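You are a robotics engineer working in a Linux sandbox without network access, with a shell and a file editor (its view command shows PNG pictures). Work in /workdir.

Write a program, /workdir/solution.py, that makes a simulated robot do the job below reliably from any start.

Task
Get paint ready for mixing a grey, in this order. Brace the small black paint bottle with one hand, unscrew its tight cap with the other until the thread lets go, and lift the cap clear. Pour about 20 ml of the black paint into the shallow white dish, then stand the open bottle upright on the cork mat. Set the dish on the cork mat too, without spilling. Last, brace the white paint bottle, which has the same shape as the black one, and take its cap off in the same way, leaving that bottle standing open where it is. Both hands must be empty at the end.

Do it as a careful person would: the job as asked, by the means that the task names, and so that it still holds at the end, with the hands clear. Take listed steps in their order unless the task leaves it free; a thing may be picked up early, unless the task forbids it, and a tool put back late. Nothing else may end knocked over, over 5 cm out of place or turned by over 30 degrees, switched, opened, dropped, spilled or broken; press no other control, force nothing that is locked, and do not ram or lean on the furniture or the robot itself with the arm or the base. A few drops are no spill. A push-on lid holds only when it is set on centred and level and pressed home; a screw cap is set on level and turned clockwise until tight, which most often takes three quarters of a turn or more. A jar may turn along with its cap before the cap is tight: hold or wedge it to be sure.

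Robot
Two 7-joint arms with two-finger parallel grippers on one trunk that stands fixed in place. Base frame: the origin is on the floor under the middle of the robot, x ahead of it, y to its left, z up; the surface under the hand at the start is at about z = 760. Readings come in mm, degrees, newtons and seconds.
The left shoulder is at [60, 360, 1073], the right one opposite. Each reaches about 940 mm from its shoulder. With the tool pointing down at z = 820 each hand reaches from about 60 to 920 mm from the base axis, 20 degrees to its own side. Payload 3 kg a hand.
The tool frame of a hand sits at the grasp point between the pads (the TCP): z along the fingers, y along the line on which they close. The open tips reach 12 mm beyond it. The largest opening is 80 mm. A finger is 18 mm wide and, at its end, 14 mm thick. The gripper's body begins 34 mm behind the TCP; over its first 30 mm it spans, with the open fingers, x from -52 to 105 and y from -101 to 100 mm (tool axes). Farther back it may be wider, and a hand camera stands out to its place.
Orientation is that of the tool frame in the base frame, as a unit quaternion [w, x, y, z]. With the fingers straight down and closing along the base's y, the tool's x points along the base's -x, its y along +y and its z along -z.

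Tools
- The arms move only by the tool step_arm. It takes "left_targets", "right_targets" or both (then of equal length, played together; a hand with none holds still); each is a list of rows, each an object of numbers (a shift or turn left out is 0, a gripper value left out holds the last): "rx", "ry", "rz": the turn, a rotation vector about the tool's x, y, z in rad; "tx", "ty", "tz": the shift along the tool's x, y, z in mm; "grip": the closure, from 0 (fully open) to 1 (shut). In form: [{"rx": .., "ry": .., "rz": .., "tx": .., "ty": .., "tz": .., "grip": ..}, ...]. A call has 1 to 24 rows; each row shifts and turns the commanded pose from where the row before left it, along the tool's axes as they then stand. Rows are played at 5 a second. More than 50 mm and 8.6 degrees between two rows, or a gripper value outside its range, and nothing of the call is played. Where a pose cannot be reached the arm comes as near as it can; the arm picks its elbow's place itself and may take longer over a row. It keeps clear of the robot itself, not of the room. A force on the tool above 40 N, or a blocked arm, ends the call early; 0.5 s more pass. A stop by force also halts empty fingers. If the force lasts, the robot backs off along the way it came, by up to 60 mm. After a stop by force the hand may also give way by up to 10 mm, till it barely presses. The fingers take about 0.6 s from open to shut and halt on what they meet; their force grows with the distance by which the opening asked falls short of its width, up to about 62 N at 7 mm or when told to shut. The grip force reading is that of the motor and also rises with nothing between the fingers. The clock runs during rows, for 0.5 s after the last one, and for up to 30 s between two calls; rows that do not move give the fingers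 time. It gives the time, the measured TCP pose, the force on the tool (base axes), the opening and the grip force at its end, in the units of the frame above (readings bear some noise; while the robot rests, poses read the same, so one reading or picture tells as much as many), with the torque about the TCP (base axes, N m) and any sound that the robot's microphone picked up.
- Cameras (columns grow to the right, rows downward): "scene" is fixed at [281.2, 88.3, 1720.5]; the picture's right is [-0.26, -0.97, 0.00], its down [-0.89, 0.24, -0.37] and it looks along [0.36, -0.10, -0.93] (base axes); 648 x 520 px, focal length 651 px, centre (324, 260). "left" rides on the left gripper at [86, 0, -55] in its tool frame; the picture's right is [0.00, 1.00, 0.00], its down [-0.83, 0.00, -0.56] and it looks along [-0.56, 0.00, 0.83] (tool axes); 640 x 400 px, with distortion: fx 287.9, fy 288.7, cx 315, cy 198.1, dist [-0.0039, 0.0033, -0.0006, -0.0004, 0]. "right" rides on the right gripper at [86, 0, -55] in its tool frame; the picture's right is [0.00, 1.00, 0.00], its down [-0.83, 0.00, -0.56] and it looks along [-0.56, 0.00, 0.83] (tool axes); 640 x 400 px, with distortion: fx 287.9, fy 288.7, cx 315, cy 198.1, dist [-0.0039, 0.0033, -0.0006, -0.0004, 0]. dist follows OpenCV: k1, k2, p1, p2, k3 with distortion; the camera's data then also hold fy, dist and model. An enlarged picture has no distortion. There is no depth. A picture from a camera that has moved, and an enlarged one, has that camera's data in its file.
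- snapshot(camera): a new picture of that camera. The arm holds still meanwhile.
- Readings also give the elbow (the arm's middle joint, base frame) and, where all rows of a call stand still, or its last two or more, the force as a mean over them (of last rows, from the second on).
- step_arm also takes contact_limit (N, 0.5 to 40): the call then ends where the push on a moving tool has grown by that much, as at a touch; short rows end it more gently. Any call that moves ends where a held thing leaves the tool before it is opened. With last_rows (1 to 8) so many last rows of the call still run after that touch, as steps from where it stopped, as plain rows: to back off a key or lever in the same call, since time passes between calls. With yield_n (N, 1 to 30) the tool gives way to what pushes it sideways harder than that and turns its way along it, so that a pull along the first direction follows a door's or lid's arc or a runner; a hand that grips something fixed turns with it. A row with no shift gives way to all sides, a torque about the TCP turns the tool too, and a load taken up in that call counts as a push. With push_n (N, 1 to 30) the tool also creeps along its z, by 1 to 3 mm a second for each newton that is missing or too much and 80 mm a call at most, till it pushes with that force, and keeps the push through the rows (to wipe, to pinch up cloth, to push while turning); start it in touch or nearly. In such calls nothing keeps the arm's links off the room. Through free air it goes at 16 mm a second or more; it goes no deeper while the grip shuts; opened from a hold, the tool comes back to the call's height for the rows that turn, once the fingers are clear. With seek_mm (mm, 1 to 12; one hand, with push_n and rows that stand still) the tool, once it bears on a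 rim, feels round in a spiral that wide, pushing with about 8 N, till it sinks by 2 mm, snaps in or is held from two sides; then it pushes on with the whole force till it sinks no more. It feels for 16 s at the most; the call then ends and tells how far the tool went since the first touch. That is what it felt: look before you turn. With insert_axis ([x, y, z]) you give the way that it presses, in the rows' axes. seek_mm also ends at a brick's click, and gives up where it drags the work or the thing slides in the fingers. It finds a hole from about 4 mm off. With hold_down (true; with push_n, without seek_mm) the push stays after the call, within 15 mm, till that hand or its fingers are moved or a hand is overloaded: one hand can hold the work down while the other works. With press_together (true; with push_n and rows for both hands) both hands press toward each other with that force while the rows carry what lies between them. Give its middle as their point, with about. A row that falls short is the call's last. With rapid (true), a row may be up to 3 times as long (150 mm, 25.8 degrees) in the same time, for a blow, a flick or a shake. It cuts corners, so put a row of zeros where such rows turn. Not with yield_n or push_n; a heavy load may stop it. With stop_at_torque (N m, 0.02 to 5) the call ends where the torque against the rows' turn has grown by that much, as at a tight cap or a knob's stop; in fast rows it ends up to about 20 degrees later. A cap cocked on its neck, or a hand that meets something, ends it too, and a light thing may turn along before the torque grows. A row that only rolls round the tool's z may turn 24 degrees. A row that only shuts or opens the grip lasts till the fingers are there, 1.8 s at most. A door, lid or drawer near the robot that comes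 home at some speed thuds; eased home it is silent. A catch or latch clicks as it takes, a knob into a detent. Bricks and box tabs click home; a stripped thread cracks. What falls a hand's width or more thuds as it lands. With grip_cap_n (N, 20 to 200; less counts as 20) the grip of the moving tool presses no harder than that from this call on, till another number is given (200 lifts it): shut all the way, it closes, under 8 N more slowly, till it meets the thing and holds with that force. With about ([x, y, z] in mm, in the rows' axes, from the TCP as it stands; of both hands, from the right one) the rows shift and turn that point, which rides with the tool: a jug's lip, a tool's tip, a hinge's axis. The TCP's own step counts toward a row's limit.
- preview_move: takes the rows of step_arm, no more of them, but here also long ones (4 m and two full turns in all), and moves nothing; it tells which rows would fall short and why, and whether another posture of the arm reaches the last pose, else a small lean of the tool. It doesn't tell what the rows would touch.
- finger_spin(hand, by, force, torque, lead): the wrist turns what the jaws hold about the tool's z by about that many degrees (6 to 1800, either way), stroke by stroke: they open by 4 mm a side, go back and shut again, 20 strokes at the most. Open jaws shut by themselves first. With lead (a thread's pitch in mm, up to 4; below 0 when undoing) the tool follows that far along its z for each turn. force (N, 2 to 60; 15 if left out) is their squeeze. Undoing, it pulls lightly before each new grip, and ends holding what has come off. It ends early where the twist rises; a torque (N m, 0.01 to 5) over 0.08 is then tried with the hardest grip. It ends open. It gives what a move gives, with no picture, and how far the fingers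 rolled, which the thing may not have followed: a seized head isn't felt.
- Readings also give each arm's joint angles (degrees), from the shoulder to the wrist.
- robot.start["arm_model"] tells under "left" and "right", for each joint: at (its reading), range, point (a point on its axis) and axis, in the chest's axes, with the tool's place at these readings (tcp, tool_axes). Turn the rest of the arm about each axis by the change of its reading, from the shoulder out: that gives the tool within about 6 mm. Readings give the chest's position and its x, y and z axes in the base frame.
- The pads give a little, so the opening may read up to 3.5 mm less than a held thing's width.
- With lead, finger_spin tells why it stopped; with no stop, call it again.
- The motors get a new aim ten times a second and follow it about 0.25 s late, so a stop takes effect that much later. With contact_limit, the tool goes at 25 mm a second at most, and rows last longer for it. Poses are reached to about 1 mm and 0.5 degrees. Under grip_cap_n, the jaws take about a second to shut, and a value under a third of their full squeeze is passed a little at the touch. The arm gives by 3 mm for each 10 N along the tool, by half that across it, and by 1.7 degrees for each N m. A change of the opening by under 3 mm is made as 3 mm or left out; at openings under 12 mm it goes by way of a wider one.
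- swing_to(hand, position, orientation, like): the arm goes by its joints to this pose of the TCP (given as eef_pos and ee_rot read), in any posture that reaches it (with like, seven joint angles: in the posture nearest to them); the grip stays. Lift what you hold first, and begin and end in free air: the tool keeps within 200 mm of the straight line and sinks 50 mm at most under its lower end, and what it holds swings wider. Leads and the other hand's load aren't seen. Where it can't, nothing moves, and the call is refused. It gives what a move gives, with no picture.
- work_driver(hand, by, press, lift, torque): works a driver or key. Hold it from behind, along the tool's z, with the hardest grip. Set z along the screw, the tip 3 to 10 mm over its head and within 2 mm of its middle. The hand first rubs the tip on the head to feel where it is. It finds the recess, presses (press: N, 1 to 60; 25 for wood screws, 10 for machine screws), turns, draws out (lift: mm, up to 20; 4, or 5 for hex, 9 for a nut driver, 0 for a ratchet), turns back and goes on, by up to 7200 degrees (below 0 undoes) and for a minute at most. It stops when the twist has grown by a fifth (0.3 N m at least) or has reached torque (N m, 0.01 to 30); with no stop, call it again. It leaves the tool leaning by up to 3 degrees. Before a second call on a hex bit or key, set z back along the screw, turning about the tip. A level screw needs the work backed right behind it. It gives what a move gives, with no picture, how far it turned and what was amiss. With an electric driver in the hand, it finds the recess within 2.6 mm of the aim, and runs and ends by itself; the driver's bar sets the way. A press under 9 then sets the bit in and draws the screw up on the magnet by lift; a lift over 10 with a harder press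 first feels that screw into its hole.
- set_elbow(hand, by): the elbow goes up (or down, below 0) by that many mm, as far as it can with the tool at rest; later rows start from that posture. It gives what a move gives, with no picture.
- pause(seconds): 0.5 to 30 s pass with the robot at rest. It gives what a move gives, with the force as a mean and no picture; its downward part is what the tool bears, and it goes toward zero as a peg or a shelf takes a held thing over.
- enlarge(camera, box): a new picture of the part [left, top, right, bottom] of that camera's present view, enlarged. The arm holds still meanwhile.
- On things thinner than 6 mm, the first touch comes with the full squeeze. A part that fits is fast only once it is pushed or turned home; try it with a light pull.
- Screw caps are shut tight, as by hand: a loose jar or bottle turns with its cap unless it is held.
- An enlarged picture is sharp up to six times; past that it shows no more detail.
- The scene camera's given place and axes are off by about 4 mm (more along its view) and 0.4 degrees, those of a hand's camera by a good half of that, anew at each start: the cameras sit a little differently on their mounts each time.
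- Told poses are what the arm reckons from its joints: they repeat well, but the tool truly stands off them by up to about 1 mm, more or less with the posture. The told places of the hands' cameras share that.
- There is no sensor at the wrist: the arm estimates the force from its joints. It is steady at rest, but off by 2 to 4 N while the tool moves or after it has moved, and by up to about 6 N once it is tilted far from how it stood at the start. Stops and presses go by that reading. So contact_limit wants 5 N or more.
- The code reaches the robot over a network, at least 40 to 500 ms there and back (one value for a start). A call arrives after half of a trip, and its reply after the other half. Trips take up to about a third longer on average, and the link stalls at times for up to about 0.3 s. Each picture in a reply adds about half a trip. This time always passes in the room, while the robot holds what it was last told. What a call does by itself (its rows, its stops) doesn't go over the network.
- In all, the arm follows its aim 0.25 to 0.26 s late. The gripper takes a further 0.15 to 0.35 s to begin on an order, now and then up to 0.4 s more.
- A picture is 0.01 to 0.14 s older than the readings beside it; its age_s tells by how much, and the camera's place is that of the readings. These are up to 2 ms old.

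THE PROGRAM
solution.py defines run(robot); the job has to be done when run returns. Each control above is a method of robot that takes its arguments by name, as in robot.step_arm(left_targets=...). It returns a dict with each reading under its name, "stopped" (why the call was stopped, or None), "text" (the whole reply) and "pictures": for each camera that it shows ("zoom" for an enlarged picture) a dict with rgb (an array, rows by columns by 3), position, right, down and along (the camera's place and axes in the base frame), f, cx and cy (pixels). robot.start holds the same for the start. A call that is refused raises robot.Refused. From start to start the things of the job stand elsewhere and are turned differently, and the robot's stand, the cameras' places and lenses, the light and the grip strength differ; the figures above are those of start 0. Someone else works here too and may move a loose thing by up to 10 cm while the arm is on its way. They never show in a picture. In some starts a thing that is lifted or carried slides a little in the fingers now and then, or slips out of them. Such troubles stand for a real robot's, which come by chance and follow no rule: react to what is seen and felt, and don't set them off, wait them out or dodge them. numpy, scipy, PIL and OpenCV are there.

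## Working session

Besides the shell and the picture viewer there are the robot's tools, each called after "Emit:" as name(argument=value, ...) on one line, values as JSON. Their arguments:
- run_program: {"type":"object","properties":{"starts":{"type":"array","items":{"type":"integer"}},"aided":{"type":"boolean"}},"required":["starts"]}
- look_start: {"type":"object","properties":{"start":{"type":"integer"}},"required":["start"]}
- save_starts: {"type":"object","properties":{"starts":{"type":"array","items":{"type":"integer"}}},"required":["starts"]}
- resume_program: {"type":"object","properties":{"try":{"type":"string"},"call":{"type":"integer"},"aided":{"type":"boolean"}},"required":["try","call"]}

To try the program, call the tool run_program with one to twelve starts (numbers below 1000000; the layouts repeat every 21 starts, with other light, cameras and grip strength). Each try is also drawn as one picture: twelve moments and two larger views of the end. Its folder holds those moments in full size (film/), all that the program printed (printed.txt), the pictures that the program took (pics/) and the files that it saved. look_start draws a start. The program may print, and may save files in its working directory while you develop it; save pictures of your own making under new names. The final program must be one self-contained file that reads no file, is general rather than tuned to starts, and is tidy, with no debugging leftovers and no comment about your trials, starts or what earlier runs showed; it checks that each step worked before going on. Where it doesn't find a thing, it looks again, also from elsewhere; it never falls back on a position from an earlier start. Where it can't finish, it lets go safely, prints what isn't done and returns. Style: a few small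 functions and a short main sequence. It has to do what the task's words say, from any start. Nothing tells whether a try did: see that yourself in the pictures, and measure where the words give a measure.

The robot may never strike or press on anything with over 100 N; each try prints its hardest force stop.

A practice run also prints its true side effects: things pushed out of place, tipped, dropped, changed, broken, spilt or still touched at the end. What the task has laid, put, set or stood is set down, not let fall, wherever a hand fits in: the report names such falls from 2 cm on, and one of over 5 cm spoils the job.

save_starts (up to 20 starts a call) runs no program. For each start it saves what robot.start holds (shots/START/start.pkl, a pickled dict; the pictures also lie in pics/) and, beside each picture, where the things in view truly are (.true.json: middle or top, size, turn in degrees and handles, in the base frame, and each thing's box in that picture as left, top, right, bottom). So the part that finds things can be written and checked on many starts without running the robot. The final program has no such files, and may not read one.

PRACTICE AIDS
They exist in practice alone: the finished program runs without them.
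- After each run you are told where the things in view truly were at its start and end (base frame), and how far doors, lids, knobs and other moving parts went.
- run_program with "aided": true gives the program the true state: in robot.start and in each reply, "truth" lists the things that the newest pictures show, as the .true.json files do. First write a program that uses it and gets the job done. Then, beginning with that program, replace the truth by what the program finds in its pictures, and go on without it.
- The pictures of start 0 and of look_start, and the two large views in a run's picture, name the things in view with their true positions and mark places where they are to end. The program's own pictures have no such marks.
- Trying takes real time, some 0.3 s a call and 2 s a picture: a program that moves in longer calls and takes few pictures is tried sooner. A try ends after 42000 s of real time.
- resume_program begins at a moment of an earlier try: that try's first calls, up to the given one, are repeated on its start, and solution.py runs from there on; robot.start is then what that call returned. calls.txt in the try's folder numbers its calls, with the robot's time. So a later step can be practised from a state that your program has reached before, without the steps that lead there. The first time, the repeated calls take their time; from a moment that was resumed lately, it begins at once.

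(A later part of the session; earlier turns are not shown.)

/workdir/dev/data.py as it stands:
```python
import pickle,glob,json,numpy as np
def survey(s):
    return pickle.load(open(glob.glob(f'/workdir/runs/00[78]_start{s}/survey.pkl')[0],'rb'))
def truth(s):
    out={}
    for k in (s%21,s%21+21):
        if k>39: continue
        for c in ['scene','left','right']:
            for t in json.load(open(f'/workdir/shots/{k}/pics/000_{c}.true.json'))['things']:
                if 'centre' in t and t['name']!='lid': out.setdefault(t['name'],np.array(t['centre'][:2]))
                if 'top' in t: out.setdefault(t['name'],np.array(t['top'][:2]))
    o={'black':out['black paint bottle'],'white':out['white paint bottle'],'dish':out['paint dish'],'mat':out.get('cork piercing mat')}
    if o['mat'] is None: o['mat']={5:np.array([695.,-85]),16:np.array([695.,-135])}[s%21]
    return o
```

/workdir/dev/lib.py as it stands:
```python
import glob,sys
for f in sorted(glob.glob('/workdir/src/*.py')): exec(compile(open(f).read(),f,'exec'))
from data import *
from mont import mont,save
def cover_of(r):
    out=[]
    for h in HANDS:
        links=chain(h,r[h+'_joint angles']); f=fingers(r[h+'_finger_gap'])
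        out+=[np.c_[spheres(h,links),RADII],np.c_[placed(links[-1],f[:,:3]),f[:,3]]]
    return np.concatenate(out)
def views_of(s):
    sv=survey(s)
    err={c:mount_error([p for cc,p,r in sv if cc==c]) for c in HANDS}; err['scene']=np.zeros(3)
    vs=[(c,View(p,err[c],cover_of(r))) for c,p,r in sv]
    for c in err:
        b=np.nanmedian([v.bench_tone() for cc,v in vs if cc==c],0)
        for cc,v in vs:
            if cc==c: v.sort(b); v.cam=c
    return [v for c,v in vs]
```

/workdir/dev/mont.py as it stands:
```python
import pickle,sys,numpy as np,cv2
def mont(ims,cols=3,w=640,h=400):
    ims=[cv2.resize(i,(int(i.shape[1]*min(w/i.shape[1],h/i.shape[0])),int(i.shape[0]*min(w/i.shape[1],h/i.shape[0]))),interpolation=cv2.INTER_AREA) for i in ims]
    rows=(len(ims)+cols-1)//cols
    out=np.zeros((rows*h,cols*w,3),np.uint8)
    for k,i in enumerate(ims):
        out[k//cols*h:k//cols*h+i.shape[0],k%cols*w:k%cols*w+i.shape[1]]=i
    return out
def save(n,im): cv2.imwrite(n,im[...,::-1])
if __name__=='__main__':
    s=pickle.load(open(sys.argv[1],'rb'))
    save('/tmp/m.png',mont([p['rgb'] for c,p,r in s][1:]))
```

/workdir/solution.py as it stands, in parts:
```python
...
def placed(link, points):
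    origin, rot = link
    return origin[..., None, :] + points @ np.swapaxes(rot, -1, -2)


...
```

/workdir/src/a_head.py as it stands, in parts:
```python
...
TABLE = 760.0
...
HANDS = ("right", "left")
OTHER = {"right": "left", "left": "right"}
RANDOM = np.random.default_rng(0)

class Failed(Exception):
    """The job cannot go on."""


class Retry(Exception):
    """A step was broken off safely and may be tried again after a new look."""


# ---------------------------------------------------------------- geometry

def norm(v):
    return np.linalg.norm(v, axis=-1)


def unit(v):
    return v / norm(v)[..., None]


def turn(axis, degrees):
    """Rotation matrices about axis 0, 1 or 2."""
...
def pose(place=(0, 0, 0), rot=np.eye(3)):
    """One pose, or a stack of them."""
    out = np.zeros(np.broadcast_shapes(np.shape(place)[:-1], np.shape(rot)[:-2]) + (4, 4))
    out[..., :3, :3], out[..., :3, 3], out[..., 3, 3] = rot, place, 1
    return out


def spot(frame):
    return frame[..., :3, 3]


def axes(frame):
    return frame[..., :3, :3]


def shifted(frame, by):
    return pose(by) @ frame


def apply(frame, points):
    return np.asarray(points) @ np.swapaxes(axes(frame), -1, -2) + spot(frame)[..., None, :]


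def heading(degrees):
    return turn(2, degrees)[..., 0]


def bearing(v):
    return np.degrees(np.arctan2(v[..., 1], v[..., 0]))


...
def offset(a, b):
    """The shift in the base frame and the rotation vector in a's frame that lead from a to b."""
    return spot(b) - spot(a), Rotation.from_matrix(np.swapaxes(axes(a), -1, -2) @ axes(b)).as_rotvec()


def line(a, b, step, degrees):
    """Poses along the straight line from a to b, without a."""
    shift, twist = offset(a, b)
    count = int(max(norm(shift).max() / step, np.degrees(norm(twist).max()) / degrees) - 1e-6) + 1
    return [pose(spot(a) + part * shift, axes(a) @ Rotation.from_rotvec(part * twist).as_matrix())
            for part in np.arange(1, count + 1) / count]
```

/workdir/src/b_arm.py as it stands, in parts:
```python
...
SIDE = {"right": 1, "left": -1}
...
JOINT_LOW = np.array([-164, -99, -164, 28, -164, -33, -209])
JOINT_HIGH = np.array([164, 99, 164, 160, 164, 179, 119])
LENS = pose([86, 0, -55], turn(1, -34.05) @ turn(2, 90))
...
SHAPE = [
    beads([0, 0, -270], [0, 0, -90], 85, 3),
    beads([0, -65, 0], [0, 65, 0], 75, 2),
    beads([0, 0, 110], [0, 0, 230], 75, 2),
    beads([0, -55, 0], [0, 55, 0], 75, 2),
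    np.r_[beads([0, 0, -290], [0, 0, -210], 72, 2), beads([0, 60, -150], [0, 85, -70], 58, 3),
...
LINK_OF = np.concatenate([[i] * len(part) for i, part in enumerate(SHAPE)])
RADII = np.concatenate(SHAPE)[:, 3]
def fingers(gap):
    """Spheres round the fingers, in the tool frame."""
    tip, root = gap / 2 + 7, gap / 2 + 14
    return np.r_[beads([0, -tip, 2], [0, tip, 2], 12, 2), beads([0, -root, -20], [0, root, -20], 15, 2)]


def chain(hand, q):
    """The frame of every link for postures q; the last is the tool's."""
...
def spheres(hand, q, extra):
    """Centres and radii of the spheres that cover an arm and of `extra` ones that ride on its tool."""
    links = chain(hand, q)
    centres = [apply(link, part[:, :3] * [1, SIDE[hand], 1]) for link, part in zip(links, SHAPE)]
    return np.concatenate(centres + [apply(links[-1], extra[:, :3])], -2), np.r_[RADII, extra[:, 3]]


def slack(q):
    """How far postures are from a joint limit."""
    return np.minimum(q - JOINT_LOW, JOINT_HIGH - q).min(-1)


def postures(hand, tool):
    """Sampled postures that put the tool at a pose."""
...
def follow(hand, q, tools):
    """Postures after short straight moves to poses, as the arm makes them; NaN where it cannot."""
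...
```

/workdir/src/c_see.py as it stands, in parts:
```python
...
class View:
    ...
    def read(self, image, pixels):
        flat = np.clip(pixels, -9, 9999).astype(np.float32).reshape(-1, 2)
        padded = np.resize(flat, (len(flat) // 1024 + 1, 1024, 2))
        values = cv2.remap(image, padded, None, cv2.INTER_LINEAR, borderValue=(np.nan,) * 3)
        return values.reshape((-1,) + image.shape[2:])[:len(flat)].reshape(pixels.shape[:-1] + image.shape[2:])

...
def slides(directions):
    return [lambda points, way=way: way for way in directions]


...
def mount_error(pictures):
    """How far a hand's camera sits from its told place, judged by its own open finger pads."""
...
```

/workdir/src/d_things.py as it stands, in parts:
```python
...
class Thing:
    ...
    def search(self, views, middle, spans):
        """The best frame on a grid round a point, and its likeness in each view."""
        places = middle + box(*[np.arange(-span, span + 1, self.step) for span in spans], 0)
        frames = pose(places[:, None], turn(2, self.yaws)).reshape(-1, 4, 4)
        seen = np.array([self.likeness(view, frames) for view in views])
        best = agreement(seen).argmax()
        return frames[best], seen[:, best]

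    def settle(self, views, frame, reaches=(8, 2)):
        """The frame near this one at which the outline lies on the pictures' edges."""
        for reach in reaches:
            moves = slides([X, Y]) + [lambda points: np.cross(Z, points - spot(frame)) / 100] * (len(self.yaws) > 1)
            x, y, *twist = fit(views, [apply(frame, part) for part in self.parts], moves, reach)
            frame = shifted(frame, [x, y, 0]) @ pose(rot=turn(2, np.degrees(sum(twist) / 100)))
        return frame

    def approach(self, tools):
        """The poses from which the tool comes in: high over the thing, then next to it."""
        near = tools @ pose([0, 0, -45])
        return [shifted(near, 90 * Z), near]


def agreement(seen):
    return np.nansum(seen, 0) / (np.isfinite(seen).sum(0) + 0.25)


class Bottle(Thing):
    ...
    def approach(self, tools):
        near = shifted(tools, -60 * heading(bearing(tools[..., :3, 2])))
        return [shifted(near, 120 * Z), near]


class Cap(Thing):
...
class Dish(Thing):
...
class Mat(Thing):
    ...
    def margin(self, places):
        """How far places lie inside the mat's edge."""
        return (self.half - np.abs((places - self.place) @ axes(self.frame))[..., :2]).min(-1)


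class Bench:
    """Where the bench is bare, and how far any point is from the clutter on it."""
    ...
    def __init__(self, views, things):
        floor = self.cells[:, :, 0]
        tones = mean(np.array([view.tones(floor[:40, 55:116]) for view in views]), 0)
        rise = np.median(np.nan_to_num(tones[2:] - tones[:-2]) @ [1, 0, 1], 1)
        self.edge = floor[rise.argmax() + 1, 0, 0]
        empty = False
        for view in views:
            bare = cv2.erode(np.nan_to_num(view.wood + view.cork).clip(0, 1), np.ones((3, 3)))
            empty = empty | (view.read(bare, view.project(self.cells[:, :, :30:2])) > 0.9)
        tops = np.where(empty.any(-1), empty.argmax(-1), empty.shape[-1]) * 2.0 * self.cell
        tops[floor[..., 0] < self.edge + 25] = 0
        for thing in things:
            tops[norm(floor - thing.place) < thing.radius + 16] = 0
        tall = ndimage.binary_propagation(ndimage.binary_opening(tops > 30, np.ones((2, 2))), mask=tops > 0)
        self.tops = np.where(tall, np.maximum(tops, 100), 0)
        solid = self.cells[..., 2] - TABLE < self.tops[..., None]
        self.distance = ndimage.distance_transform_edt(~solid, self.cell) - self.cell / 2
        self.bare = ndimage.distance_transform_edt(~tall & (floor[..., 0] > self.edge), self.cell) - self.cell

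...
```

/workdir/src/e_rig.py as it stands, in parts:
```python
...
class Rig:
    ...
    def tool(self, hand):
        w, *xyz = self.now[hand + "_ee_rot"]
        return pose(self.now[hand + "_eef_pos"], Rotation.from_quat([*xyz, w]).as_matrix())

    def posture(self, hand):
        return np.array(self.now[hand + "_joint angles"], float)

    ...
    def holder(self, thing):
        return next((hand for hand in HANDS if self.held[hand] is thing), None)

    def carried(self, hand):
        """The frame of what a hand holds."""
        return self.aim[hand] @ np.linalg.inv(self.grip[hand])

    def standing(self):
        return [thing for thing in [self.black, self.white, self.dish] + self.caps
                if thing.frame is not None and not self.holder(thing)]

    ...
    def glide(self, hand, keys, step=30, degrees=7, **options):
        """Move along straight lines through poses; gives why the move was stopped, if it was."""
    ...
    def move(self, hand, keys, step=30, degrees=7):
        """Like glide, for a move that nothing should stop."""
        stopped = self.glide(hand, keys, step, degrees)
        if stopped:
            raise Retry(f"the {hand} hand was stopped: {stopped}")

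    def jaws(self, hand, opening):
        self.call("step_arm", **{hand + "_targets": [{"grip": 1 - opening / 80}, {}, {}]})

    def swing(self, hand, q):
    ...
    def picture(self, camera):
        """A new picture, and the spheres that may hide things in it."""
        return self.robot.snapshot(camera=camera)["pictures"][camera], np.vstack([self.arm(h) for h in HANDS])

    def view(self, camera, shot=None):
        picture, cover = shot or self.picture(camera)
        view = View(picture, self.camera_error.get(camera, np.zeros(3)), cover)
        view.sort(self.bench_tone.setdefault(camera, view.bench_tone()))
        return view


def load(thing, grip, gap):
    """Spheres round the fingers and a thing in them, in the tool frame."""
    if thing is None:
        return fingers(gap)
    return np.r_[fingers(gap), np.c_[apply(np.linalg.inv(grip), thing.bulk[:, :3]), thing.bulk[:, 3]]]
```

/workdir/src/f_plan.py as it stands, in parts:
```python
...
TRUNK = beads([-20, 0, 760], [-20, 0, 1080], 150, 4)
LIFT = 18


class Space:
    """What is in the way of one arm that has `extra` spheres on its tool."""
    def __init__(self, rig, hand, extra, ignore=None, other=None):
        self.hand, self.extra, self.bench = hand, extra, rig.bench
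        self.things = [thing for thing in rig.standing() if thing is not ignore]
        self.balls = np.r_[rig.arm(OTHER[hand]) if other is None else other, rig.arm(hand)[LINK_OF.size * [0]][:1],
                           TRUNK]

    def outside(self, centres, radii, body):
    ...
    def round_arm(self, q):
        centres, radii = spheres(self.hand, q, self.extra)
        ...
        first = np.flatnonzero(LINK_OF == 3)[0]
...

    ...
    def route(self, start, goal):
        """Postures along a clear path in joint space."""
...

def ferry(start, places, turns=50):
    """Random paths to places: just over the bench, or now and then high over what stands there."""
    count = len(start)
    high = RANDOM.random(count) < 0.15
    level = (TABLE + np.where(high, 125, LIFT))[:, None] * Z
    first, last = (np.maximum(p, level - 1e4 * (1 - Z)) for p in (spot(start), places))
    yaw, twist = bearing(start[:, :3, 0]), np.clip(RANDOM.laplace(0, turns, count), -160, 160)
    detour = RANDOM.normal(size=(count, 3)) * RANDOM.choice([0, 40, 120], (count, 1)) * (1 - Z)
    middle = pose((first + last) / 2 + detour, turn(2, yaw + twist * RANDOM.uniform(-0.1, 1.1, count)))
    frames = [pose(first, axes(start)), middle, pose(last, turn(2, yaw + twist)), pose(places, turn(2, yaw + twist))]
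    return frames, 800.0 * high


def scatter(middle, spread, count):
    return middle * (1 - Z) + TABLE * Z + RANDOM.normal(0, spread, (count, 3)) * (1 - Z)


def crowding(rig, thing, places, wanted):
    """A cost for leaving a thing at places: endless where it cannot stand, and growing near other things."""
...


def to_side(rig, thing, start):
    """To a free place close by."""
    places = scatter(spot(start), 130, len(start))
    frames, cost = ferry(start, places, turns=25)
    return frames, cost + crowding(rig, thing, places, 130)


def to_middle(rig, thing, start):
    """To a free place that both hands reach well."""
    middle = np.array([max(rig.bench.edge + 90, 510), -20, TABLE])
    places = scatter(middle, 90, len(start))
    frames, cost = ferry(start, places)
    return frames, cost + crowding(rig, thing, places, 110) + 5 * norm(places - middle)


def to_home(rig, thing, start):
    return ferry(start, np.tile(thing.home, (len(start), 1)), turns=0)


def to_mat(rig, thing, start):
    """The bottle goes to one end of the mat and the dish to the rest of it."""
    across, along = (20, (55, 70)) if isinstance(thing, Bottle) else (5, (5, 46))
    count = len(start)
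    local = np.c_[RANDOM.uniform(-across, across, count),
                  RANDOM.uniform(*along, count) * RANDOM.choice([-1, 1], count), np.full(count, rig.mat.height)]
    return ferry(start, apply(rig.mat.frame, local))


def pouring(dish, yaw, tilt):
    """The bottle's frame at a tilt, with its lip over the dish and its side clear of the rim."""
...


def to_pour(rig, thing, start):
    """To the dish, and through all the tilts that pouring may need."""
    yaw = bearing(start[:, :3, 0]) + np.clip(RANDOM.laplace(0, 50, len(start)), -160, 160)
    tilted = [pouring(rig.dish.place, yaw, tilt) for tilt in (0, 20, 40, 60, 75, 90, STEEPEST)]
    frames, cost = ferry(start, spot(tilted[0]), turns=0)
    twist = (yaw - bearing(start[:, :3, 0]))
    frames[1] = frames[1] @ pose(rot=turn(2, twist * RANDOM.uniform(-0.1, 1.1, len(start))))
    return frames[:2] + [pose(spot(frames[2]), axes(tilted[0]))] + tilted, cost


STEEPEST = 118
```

```bash
cd /workdir; python - <<'E'
s=open('src/f_plan.py').read()
s=s.replace('''        self.balls = np.r_[rig.arm(OTHER[hand]) if other is None else other, rig.arm(hand)[LINK_OF.size * [0]][:1],
                           TRUNK]
''','''        self.balls = np.r_[rig.arm(OTHER[hand]) if other is None else other, rig.arm(hand)[:len(SHAPE[0])], TRUNK]
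''')
s=s.replace("LIFT = 18\n","LIFT, STEEPEST = 18, 118\n").replace("\n\nSTEEPEST = 118\n","")
a=s.index("def ferry"); b=s.index("def scatter")
s=s[:a]+'''def yaw_of(frames):
    return bearing(frames[..., :3, 0])


def turned(start, spread):
    """Random yaws round those of the frames."""
    return yaw_of(start) + np.clip(RANDOM.laplace(0, spread, len(start)), -160, 160)


def ferry(start, places, yaws):
    """Random paths to places: just over the bench, or now and then high over what stands there."""
    count = len(start)
    high = RANDOM.random(count) < 0.15
    level = TABLE + np.where(high, 125, LIFT)
    first, last = (np.c_[p[:, :2], np.maximum(p[:, 2], level)] for p in (spot(start), places))
    detour = RANDOM.normal(size=(count, 3)) * RANDOM.choice([0, 40, 120], (count, 1)) * (1 - Z)
    halfway = yaws + (yaw_of(start) - yaws) * RANDOM.uniform(-0.1, 1.1, count)
    return [pose(first, axes(start)), pose((first + last) / 2 + detour, turn(2, halfway)),
            pose(last, turn(2, yaws)), pose(places, turn(2, yaws))], 800.0 * high


'''+s[b:]
s=s.replace("ferry(start, places, turns=25)","ferry(start, places, turned(start, 25))").replace("    frames, cost = ferry(start, places)\n","    frames, cost = ferry(start, places, turned(start, 50))\n")
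s=s.replace("ferry(start, np.tile(thing.home, (len(start), 1)), turns=0)","ferry(start, np.tile(thing.home, (len(start), 1)), yaw_of(start))").replace("ferry(start, apply(rig.mat.frame, local))","ferry(start, apply(rig.mat.frame, local), turned(start, 50))")
s=s.replace('''    middle = np.array([max(rig.bench.edge + 90, 510), -20, TABLE])
    places = scatter(middle, 90, len(start))''','''    places = scatter(rig.bench.middle, 90, len(start))''').replace("5 * norm(places - middle)","5 * norm(places - rig.bench.middle)")
s=s[:s.index("def to_pour")]+'''def to_pour(rig, thing, start):
    """To the dish, and through all the tilts that pouring may need."""
    yaws = turned(start, 50)
    tilted = [pouring(rig.dish.place, yaws, tilt) for tilt in (0, 20, 40, 60, 75, 90, STEEPEST)]
    frames, cost = ferry(start, spot(tilted[0]), yaws)
    return frames + tilted[1:], cost


def to_brace(distance):
    """An errand that slides a bottle, without turning it, this far toward the middle."""
    def errand(rig, thing, start):
        if not distance:
            return [], np.zeros(len(start))
        places = scatter(thing.place + distance * unit(rig.bench.middle - thing.place), distance / 4, len(start))
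        frames, cost = ferry(start, places, yaw_of(start))
        return frames, cost + crowding(rig, thing, places, 0)
    return errand


def twists(rig, bottle, brace, count=120):
    """Ways for the other hand to face the bracing one, turn the cap and lift it off."""
    hand, grip, cap = OTHER[brace.hand], Cap.grips[0], Cap("cap")
    arcs = RANDOM.choice([(-45, 45), (-45, 45), (-50, 10), (-10, 50)], count)
    frames = [brace.frames[-1] @ pose([0, 0, 84], turn(2, 180 + end)) for end in arcs.T]
    frames += [shifted(frames[1], 30 * Z), frames[1] @ pose([-80, 0, 40])]
    keys = cap.approach(frames[0] @ grip) + [frame @ grip for frame in frames]
    bracing = rig.arm(brace.hand, brace.last)[np.flatnonzero(LINK_OF < 6)]
    space = Space(rig, hand, load(None, None, cap.opening), ignore=bottle, other=bracing)
    return space.ways(grip, frames, keys, 15.0 * (90 - np.diff(arcs)[:, 0]), rig.posture(hand), True)


def plan_uncapping(rig, bottle):
    """A way for each hand; the bottle stays where it is if both can work there."""
    for distance in (0, 60, 120, 200):
        braces = {}
        for way in plan(rig, bottle, to_brace(distance), count=1500):
            braces.setdefault((way.hand, round(yaw_of(way.frames[0]))), way)
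        pairs = [(brace, twist) for brace in braces.values() for twist in twists(rig, bottle, brace)[:1]]
        if pairs:
            return min(pairs, key=lambda pair: pair[0].cost + pair[1].cost)
    raise Retry(f"the hands cannot both get at the {bottle.name}")
'''
open('src/f_plan.py','w').write(s)
s=open('src/d_things.py').read()
s=s.replace('''        empty = False
''','''        self.middle = np.array([max(self.edge + 90, 510), -20, TABLE])
        empty = False
''')
open('src/d_things.py','w').write(s)
E
cat > src/g_look.py <<'E'


# ---------------------------------------------------------------- looking

NEUTRAL = np.array([0, 0, 0, 110, 0, 80, 0])
LOOKOUTS = [((430, 40, 1160), (560, 40, TABLE)), ((620, 300, 1160), (660, 300, TABLE)),
            ((400, 470, 1180), (580, 230, TABLE))]


def lookout(hand, place, target):
    """A posture in which a hand's camera looks at a point; y counts toward the hand's own side."""
    place, target = np.array([place, target]) * [1, -SIDE[hand], 1]
    along = unit(target - place)
    right = unit(np.cross(X, along))
    options = postures(hand, pose(place, np.c_[right, np.cross(along, right), along]) @ np.linalg.inv(LENS))
    return options[norm(options - NEUTRAL).argmin()]


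def travel(rig, hand, goal):
    """Swing an empty hand to a posture, clear of everything."""
    if np.abs(goal - rig.posture(hand)).max() > 4:
        path = Space(rig, hand, fingers(rig.gap(hand))).route(rig.posture(hand), goal)
        for a, b in zip(path, path[1:]):
            for q in np.linspace(a, b, int(np.abs(b - a).max() / 70) + 2)[1:]:
                rig.swing(hand, q)


def back_out(rig, hand):
    rig.move(hand, rig.way_out[hand], step=20)
    rig.way_out[hand] = []


def rest(rig):
    """Draw the empty hands back to where they overlook the bench."""
    free = [hand for hand in HANDS if not rig.held[hand]]
    for hand in sorted(free, key=lambda hand: -rig.aim[hand][2, 3]):
        back_out(rig, hand)
        travel(rig, hand, lookout(hand, *LOOKOUTS[-1]))


def survey(rig, jitter=0):
    """Find the things and the clutter from several places with both hands' cameras."""
    rest(rig)
    views = []
    for hand in HANDS:
        rig.jaws(hand, 80)
        shots = []
        for place, target in LOOKOUTS:
            travel(rig, hand, lookout(hand, place + RANDOM.uniform(-jitter, jitter, 3), target))
            shots.append(rig.picture(hand))
        rig.camera_error[hand] = mount_error([picture for picture, _ in shots])
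        views += [rig.view(hand, shot) for shot in shots]
    for thing in (rig.mat, rig.dish, rig.black, rig.white):
        find(rig, thing, views)
    rig.bench = Bench(views, rig.standing())
    rig.camera_error["scene"] = np.zeros(3)
    scene = rig.view("scene")
    parts = [apply(thing.frame, part) for thing in (rig.mat, rig.dish, rig.black, rig.white) for part in thing.parts]
    rig.camera_error["scene"] = -scene.axes @ np.r_[fit([scene], parts, slides([X, Y]), 22), 0]


def find(rig, thing, views):
    frame, seen = thing.search(views, np.array([610, 0, TABLE]), (300, 560))
    if agreement(seen) < (0.6 if thing is rig.mat else 0.78):
        raise Lost(f"the {thing.name} was not found")
    if thing is not rig.mat and rig.mat.margin(spot(frame)) > 0:
        frame = shifted(frame, rig.mat.height * Z)
    thing.frame = thing.settle(views, frame, (12, 3))


def has_moved(thing, views):
    """Follow a thing if it is no longer where it was."""
    _, here = thing.search(views, thing.place, (thing.step, thing.step))
    if np.isnan(here).all() or np.nanmax(here) > 0.85:
        return False
    frame, there = thing.search(views, thing.place, (120, 120))
    if agreement(there) > max(0.66, agreement(here) + 0.12):
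        thing.frame = thing.settle(views, frame)
        return True
    if (here < 0.3).sum() > 1 and np.nanmax(here) < 0.5:
        raise Lost(f"the {thing.name} is not where it was")
    return False


def look(rig, hand=None, target=None):
    """Check that everything is where it was, and place `target` exactly with a hand's camera."""
    views = {camera: rig.view(camera) for camera in HANDS + ("scene",)}
    moved = [thing.name for thing in (rig.black, rig.white, rig.dish, rig.mat)
             if not rig.holder(thing) and has_moved(thing, list(views.values()))]
    if moved:
        raise Retry(f"the {' and the '.join(moved)} moved")
    if target:
        target.frame = target.settle([views[hand]], target.frame, (10, 3, 1))
E
cat > src/h_act.py <<'E'


# ---------------------------------------------------------------- handling

def holds(rig, hand, thing):
    return thing.width[0] < rig.gap(hand) < thing.width[1]


def take(rig, thing, way):
    """Bring the open hand round a thing, looking again at each stage, and grip it."""
    hand = way.hand
    rig.jaws(hand, thing.opening)
    travel(rig, hand, way.first)
    for stage in (0, 1, 2):
        look(rig, hand, thing)
        frame = pose(thing.place, axes(way.frames[0]))
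        poses = thing.approach(frame @ way.grip) + [frame @ way.grip]
        rig.way_out[hand] = poses[1::-1] if stage else []
        rig.move(hand, poses[stage:stage + 2], step=18)
    rig.jaws(hand, 0)
    if not holds(rig, hand, thing):
        rig.jaws(hand, thing.opening)
        raise Lost(f"the {thing.name} was missed")
    rig.held[hand], rig.grip[hand], rig.way_out[hand] = thing, way.grip, []


def carry(rig, hand, frames):
    thing = rig.held[hand]
    stopped = rig.glide(hand, [frame @ rig.grip[hand] for frame in frames], thing.pace, thing.pace / 4)
    if not holds(rig, hand, thing):
        let_go(rig, hand)
        raise Lost(f"the {thing.name} slipped out")
    if stopped:
        raise Retry(f"the {hand} hand was stopped: {stopped}")


def level_under(rig, place):
    return TABLE + rig.mat.height * (rig.mat.margin(place) > 0)


def lower(rig, hand):
    """Let what a hand holds down until it stands."""
    place = spot(rig.carried(hand))
    bottom = shifted(rig.aim[hand], (level_under(rig, place) - place[2] - 7) * Z)
    for _ in range(3):
        before = rig.aim[hand][2, 3]
        stopped = rig.glide(hand, [bottom], step=2, contact_limit=6)
        if not stopped or rig.aim[hand][2, 3] < bottom[2, 3] + 10 or before - rig.aim[hand][2, 3] < 1:
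            return


def let_go(rig, hand):
    thing, frame = rig.held[hand], rig.carried(hand)
    frame[2, 3] = level_under(rig, spot(frame))
    thing.frame = pose(spot(frame))
    rig.jaws(hand, thing.opening)
    rig.held[hand], rig.way_out[hand] = None, thing.approach(rig.aim[hand])[::-1]


def fetch(rig, thing, errand):
    """Hold a thing so that an errand can be run, changing grip in the middle of the bench if need be."""
    for _ in range(3):
        ways = plan(rig, thing, errand)
        if ways:
            if not rig.holder(thing):
                take(rig, thing, ways[0])
            return ways[0]
        if errand is to_middle:
            break
        set_down(rig, thing, to_middle)
    raise Stuck(f"there is no way to carry the {thing.name}")


def set_down(rig, thing, errand):
    way = fetch(rig, thing, errand)
    carry(rig, way.hand, way.frames[1:-1] + [shifted(way.frames[-1], (TABLE + LIFT - way.frames[-1][2, 3]) * Z)])
    if errand is to_mat:
        look(rig)
    lower(rig, way.hand)
    let_go(rig, way.hand)
    rest(rig)


def unscrew(rig, cap, twist, slide):
    """Turn a cap back stroke by stroke, until a light pull takes it off."""
    hand, (first, last, lifted, away) = twist.hand, [shifted(f, slide) @ twist.grip for f in twist.frames]
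    arc = np.degrees(norm(offset(first, last)[1]))
    rig.jaws(hand, cap.opening)
    travel(rig, hand, twist.first)
    rig.way_out[hand] = [lifted, away]
    rig.move(hand, cap.approach(first), step=18)
    for done in np.arange(0, 1200, arc):
        rise = [min(angle / 90, 3) * Z for angle in (done, done + arc)]
        rig.move(hand, [shifted(first, rise[0])], step=10, degrees=8)
        rig.jaws(hand, 0)
        if not holds(rig, hand, cap):
            break
        rig.move(hand, [shifted(last, rise[1])], degrees=8)
        if done + arc > 350:
            if not rig.glide(hand, [shifted(last, 18 * Z)], step=1.5, contact_limit=9) and holds(rig, hand, cap):
                rig.held[hand], rig.grip[hand], rig.way_out[hand] = cap, twist.grip, []
                return carry(rig, hand, [tool @ np.linalg.inv(twist.grip) for tool in (lifted, away)])
            rig.move(hand, [shifted(last, rise[1])], step=3)
        rig.jaws(hand, cap.opening)
    rig.jaws(hand, cap.opening)
    raise Stuck("the cap did not come off")


def uncap(rig, bottle):
    """Brace a bottle with one hand, unscrew its cap with the other and put the cap aside."""
    if bottle.capped:
        brace, twist = plan_uncapping(rig, bottle)
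        take(rig, bottle, brace)
        bottle.home = bottle.place.copy() if bottle.home is None else bottle.home
        if brace.frames[1:]:
            carry(rig, brace.hand, brace.frames[1:-1])
            lower(rig, brace.hand)
        cap = Cap("cap")
        unscrew(rig, cap, twist, (spot(rig.carried(brace.hand)) - spot(brace.frames[-1])) * (1 - Z))
        bottle.capped, bottle.parts = False, bottle.open_parts
        rig.caps.append(cap)
    for cap in rig.caps:
        if rig.holder(cap):
            set_down(rig, cap, to_side)


def leave_in_place(rig, bottle):
    """Let go of a bottle where it stood before it was braced."""
    hand = rig.holder(bottle)
    place = spot(rig.carried(hand)) if hand else bottle.place
    if norm((place - bottle.home)[:2]) > 8:
        set_down(rig, bottle, to_home)
    elif hand:
        let_go(rig, hand)
        rest(rig)
E
python - <<'E'
s=open('/workdir/src/a_head.py').read()
a=s.index("class Failed"); b=s.index("# ------")
s=s[:a]+'''class Retry(Exception):
    """A step was broken off and is to be planned anew."""


class Stuck(Retry):
    """Like Retry, but the hands have to let go first."""


class Lost(Stuck):
    """Like Stuck, and the things have to be searched for again."""


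'''+s[b:]
open('/workdir/src/a_head.py','w').write(s)
E
cat > src/i_pour.py <<'E'


def pour(rig):
    way = fetch(rig, rig.black, to_pour)
    hand, yaw = way.hand, yaw_of(way.frames[-7])
    carry(rig, hand, way.frames[1:-6])
    look(rig)
    carry(rig, hand, [pouring(rig.dish.place, yaw, t) for t in (20, 40, 60, 75, 90, 105, 90, 75, 60, 40, 20, 0)])
E
cat > dev/fake.py <<'E'
"""Offline logic test: ideal robot, true places, real clutter maps."""
import lib
from lib import *
import time,warnings,pickle,os,sys
warnings.simplefilter('ignore')
class Fake:
    class Refused(Exception): pass
    def __init__(s,start):
        s.q={h:lookout(h,*LOOKOUTS[-1]) for h in HANDS}; s.g={h:80. for h in HANDS}; s.cmd={h:chain(h,s.q[h])[-1] for h in HANDS}
        s.start=s.reply(); s.calls=0; s.rows=0; s.log=[]; s.minroom=99
    def reply(s,stopped=None):
        r={'stopped':stopped}
        for h in HANDS:
            T=chain(h,s.q[h])[-1]; x,y,z,w=Rotation.from_matrix(axes(T)).as_quat()
            r.update({h+'_eef_pos':spot(T),h+'_ee_rot':[w,x,y,z],h+'_joint angles':s.q[h],h+'_finger_gap':s.g[h]})
        return r
    def swing_to(s,hand,position,orientation,like):
        s.calls+=1; s.q[hand]=np.array(like); s.cmd[hand]=chain(hand,like)[-1]; return s.reply()
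    def step_arm(s,contact_limit=None,**k):
        s.calls+=1; (n,rows),=k.items(); h=n.split('_')[0]
        for r in rows:
            s.rows+=1
            if 'grip' in r:
                s.g[h]=80*(1-r['grip'])
                if r['grip']==1:
                    z=s.cmd[h][2,3]-TABLE; s.g[h]=3 if z<40 else 33 if z<70 else 23
            T=s.cmd[h]@pose([r.get(a,0) for a in('tx','ty','tz')],Rotation.from_rotvec([r.get(a,0) for a in('rx','ry','rz')]).as_matrix())
            if contact_limit==6:
                f=spot(T@np.linalg.inv(s.rig.grip[h]))
                if f[2]<level_under(s.rig,f)-1: return s.reply('contact')
            q=follow(h,s.q[h][None],T[None])[0]
            if not slack(q)>2: print('   FELL SHORT',h,s.q[h].round()); return s.reply('short')
            s.q[h]=q; s.cmd[h]=T
        return s.reply()
def bench_of(s):
    fn=f'/tmp/bench{s}.pkl'
    if not os.path.exists(fn):
        vs=[v for v in views_of(s)[3:] if v.cam!='scene']; tr=truth(s)
        ths=[Bottle('black',-1),Bottle('white'),Dish('dish')]
        for th in ths: th.frame=pose([*tr[th.name],TABLE])
        pickle.dump(Bench(vs,ths).__dict__,open(fn,'wb'))
    b=Bench.__new__(Bench); b.__dict__=pickle.load(open(fn,'rb')); return b
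lib.look=lambda *a,**k:None
_take=lib.take; _plan=lib.plan
def take(rig,thing,way): rig.robot.log.append('%s:%s%d'%(thing.name[:2],way.hand[0].upper(),yaw_of(way.frames[0]))); _take(rig,thing,way)
def plan(rig,thing,errand,**k):
    w=_plan(rig,thing,errand,**k); rig.robot.log.append('%s(%d%s)'%(errand.__name__.replace('to_',''),len(w),',%d'%w[0].cost if w else '')); return w
lib.take=take; lib.plan=plan
def trial(s,shake=0):
    f=Fake(s); rig=f.rig=Rig(f); tr=truth(s); rig.bench=bench_of(s%21)
    for th,n in((rig.black,'black'),(rig.white,'white'),(rig.dish,'dish'),(rig.mat,'mat')): th.frame=pose([*tr[n],TABLE])
    if shake:
        rng=np.random.default_rng(shake*100+s); th=[rig.black,rig.white,rig.dish][rng.integers(3)]
        for _ in range(99):
            p=th.place+rng.uniform(60,100)*heading(rng.uniform(0,360))
            if np.isfinite(crowding(rig,th,p[None],0))[0]: th.frame=pose(p); f.log.append('moved %s %s'%(th.name[:2],p[:2].round())); break
    t=time.time()
    try:
        for step in (lambda:uncap(rig,rig.black),lambda:pour(rig),lambda:set_down(rig,rig.black,to_mat),lambda:set_down(rig,rig.dish,to_mat),lambda:uncap(rig,rig.white),lambda:leave_in_place(rig,rig.white)):
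            step(); f.log.append('|')
    except Retry as e: f.log.append('FAIL '+str(e))
    print(s,' '.join(f.log),'%d calls %.0fs'%(f.calls,time.time()-t),flush=True)
if __name__=='__main__':
    for s in eval(sys.argv[1]): trial(s,int(sys.argv[2]) if len(sys.argv)>2 else 0)
E
cd dev; python - <<'E'
s=open('lib.py').read()
s=s.replace('''        links=chain(h,r[h+'_joint angles']); f=fingers(r[h+'_finger_gap'])
        out+=[np.c_[spheres(h,links),RADII],np.c_[placed(links[-1],f[:,:3]),f[:,3]]]
''','''        out+=[np.c_[spheres(h,r[h+'_joint angles'],fingers(r[h+'_finger_gap']))]]
''')
open('lib.py','w').write(s)
E
export OMP_NUM_THREADS=1 OPENBLAS_NUM_THREADS=1; python fake.py "[0,3]"
```

```text
0 errand(156,1085) errand(6,1254) errand(0) errand(3,2175) bl:R14 side(447,408) | pour(0) middle(209,849) pour(65,1902) bl:L14 | mat(75,725) | mat(83,945) di:R90 | errand(533,1008) wh:L14 side(65,668) | | 107 calls 12s
3 errand(242,972) bl:L-120 side(115,606) | pour(0) middle(20,2290) pour(0) middle(16,2144) bl:L59 pour(3,2904) bl:L45 | mat(9,1030) | mat(57,1518) di:R-75 | errand(319,1011) wh:L-14 side(167,360) | | 137 calls 11s
```

```bash
cd /workdir/dev; export OMP_NUM_THREADS=1 OPENBLAS_NUM_THREADS=1; (python fake.py "[1,2,4,5,6,7,8,9,10]" > /tmp/a.txt &  python fake.py "range(11,21)" > /tmp/b.txt; wait); cat /tmp/a.txt /tmp/b.txt | sed 's/errand/e/g'
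```

```text
1 e(115,1014) bl:R75 side(347,481) | pour(2,3125) | mat(188,818) | mat(31,1029) di:L59 | e(571,986) wh:R135 side(52,946) | | 94 calls 8s
2 e(350,1057) e(228,1224) e(192,1238) bl:R14 side(331,337) | pour(0) middle(196,927) pour(12,2326) bl:R-75 | mat(34,966) | mat(115,895) di:L14 | e(252,1014) wh:L0 side(2,1503) | | 108 calls 12s
4 e(254,972) bl:L-120 side(15,1129) | pour(0) middle(8,2333) pour(2,2335) bl:R-14 | mat(0) middle(1,2163) mat(0) middle(1,3279) bl:L-59 mat(0) middle(1,3563) bl:L-59 FAIL there is no way to carry the black bottle 90 calls 5s
5 e(659,1023) bl:L14 side(10,999) | pour(41,1833) | mat(45,1013) | mat(72,2148) di:R59 | e(456,1006) wh:L0 side(149,537) | | 94 calls 9s
6 e(351,1015) e(192,1171) e(126,1276) e(92,1304) FAIL the hands cannot both get at the black bottle 0 calls 2s
7 e(541,974) bl:R29 side(395,432) | pour(20,1684) | mat(32,1307) | mat(147,868) di:L29 | e(468,997) wh:L-14 side(411,338) | | 110 calls 10s
8 e(435,995) bl:R14 side(380,315) | pour(112,1439) | mat(95,1121) | mat(251,831) di:L14 | e(326,1008) e(244,1170) e(213,1243) e(161,1301) FAIL the hands cannot both get at the white bottle 65 calls 10s
9 e(639,985) bl:R0 side(500,312) | pour(146,1548) | mat(39,1863) | mat(104,967) di:L14 | e(202,1028) e(91,1203) e(79,1260) e(72,1338) FAIL the hands cannot both get at the white bottle 57 calls 10s
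10 e(162,1030) bl:R59 side(199,509) | pour(0) middle(33,1359) pour(6,1948) bl:L59 | mat(90,856) | mat(304,866) di:R105 | e(478,1005) wh:L0 side(29,568) | | 113 calls 11s
11 e(138,1020) bl:R90 side(250,543) | pour(0) middle(332,834) pour(0) middle(61,1498) bl:L-90 pour(0) middle(56,1336) bl:R119 FAIL there is no way to carry the black bottle 63 calls 9s
12 e(646,994) bl:R75 side(455,339) | pour(6,2758) | mat(156,645) | mat(161,746) di:R-14 | e(601,984) wh:L0 side(364,306) | | 91 calls 10s
13 e(407,1014) e(198,1147) bl:R14 side(321,356) | pour(1,3177) | mat(1,2845) | mat(50,1128) di:R29 | e(779,986) wh:L14 side(0) middle(0) FAIL there is no way to carry the cap 96 calls 10s
14 e(405,990) bl:R14 side(489,315) | pour(105,1515) | mat(39,897) | mat(167,825) di:R0 | e(592,995) wh:L14 side(208,393) | | 91 calls 10s
15 e(745,998) bl:R-14 side(175,518) | pour(0) middle(325,729) pour(79,1925) bl:L59 | mat(23,998) | mat(66,1082) di:R45 | e(633,982) wh:L-14 side(268,321) | | 107 calls 14s
16 e(350,980) bl:L-120 side(68,615) | pour(0) middle(99,1594) pour(16,1786) bl:L59 | mat(154,647) | mat(92,881) di:R14 | e(283,1034) wh:L-14 side(5,933) | | 117 calls 9s
17 e(329,1000) e(182,1168) e(119,1222) e(52,1242) bl:L-105 side(207,416) | pour(0) middle(138,1488) pour(15,2028) bl:R0 | mat(49,1807) | mat(198,801) di:L29 | e(386,995) wh:L-30 side(204,331) | | 116 calls 13s
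18 e(382,1046) e(273,1197) bl:R14 side(413,318) | pour(0) middle(216,948) pour(0) middle(102,1472) bl:R-45 pour(0) middle(82,1377) bl:R-45 FAIL there is no way to carry the black bottle 67 calls 9s
19 e(352,978) bl:R0 side(445,318) | pour(90,1377) | mat(0) middle(46,1645) mat(0) middle(16,2370) bl:R-14 mat(0) middle(6,2276) bl:R-30 FAIL there is no way to carry the black bottle 69 calls 7s
20 e(516,989) bl:R14 side(465,304) | pour(378,1602) | mat(0) middle(316,1035) mat(0) middle(213,1658) bl:L45 mat(0) middle(200,1720) bl:L-120 FAIL there is no way to carry the black bottle 68 calls 9s
```

```bash
cd /workdir/dev; export OMP_NUM_THREADS=1 OPENBLAS_NUM_THREADS=1; cat > t10.py <<'E'
from fake import *
ims=[]
for s in (4,19,20,13,11,18):
    b=bench_of(s); tr=truth(s)
    im=cv2.applyColorMap((b.tops/300*255).astype(np.uint8),cv2.COLORMAP_TURBO)[...,::-1].copy()
    im[b.tops==0]=0; im[b.bare>=0]=(110,80,50)
    im=cv2.resize(im[::-1,::-1],None,fx=5,fy=5,interpolation=cv2.INTER_NEAREST)
    px=lambda p:(int((850-p[1])*0.5+2.5),int((1090-p[0])*0.5+2.5))
    for n,r in (('black',17),('white',17),('dish',46)): cv2.circle(im,px(tr[n]),r//2,(255,255,255),1)
    m=tr['mat']; cv2.rectangle(im,px(m+[57,100]),px(m-[57,100]),(255,255,0),1); cv2.rectangle(im,px(m+[74,196]),px(m+[-60,134]),(255,0,255),1)
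    ims.append(im[50:400,170:720])
save('/tmp/m.png',mont(ims,3,550,350))
# pour feasibility map, empty bench
from collections import Counter
f=Fake(0); rig=Rig(f)
for dish in ([450,0],[520,-100],[560,0],[620,0],[560,150],[560,-260]):
    out=[];why=Counter()
    for yaw in range(-120,181,15):
        sp=Space(rig,'right',load(rig.black,Bottle.grips[0],80),other=np.array([[0,900,0,1.]]))
        keys=[pouring(np.r_[dish,TABLE],yaw,t)@Bottle.grips[0] for t in (0,20,40,60,75,90,STEEPEST)]
        q=postures('right',keys[0]); q=q[sp.round_arm(q)>6]; n0=len(q)
        for a,b in zip(keys,keys[1:]):
            for T in line(a,b,25,6):
                if not len(q): break
                q2=follow('right',q,np.tile(T,(len(q),1,1)))
                for x in q2:
                    if np.isnan(x[0]): why['nan']+=1
                    elif slack(x)<=9: j=np.minimum(x-JOINT_LOW,JOINT_HIGH-x).argmin(); why['j%d%s'%(j+1,'+' if x[j]>(JOINT_LOW[j]+JOINT_HIGH[j])/2 else '-')]+=1
                q=q2[slack(q2)>9]; r=sp.round_arm(q); why['room']+=(r<=6).sum(); q=q[r>6]
        out.append('%d:%d/%d'%(yaw,len(q),n0))
    print(dish,' '.join(out),dict(why))
E
python t10.py
```

```text
[450, 0] -120:0/0 -105:0/0 -90:0/0 -75:1/2 -60:1/2 -45:0/3 -30:0/0 -15:0/0 0:0/0 15:0/0 30:0/0 45:0/0 60:0/14 75:0/14 90:0/35 105:0/30 120:0/24 135:0/20 150:0/14 165:0/9 180:0/0 {'room': np.int64(34), 'j2+': 5, 'j5+': 15, 'j1+': 25, 'nan': 2, 'j6-': 6, 'j7+': 78}
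[520, -100] -120:0/0 -105:0/0 -90:3/5 -75:3/4 -60:2/4 -45:3/8 -30:3/11 -15:8/12 0:0/0 15:0/0 30:0/0 45:0/8 60:0/15 75:0/39 90:0/44 105:0/32 120:0/20 135:0/16 150:2/11 165:0/0 180:0/0 {'room': np.int64(45), 'j2+': 23, 'j5+': 14, 'j1+': 36, 'j6-': 6, 'j7+': 80, 'j2-': 1}
[560, 0] -120:0/0 -105:0/0 -90:0/0 -75:0/0 -60:0/2 -45:1/5 -30:1/7 -15:5/10 0:11/11 15:4/10 30:0/0 45:0/17 60:0/30 75:0/18 90:0/30 105:0/26 120:0/15 135:1/10 150:0/0 165:0/0 180:0/0 {'room': np.int64(33), 'j2+': 19, 'nan': 7, 'j6-': 11, 'j5+': 32, 'j7+': 59, 'j1+': 6, 'j2-': 1}
[620, 0] -120:0/0 -105:0/0 -90:0/0 -75:0/0 -60:0/1 -45:0/4 -30:2/8 -15:5/9 0:11/11 15:0/7 30:0/0 45:0/19 60:0/23 75:0/19 90:0/26 105:0/19 120:1/10 135:0/0 150:0/0 165:0/0 180:0/0 {'room': np.int64(32), 'j2+': 18, 'nan': 7, 'j6-': 10, 'j5+': 23, 'j7+': 46, 'j2-': 1}
[560, 150] -120:0/0 -105:0/0 -90:0/0 -75:0/0 -60:0/0 -45:0/0 -30:0/4 -15:2/8 0:6/9 15:9/9 30:0/3 45:0/0 60:0/21 75:0/18 90:0/13 105:0/20 120:0/14 135:0/0 150:0/0 165:0/0 180:0/0 {'room': np.int64(25), 'j2+': 13, 'nan': 3, 'j6-': 10, 'j5+': 18, 'j7+': 33}
[560, -260] -120:4/4 -105:11/13 -90:7/8 -75:5/7 -60:4/9 -45:4/12 -30:5/6 -15:0/0 0:0/0 15:0/0 30:0/6 45:0/6 60:0/46 75:0/39 90:0/28 105:1/24 120:2/20 135:4/13 150:0/0 165:0/0 180:0/0 {'room': np.int64(27), 'j2+': 26, 'j4+': 11, 'j5+': 6, 'j6-': 6, 'j1+': 23, 'j7+': 95}
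```

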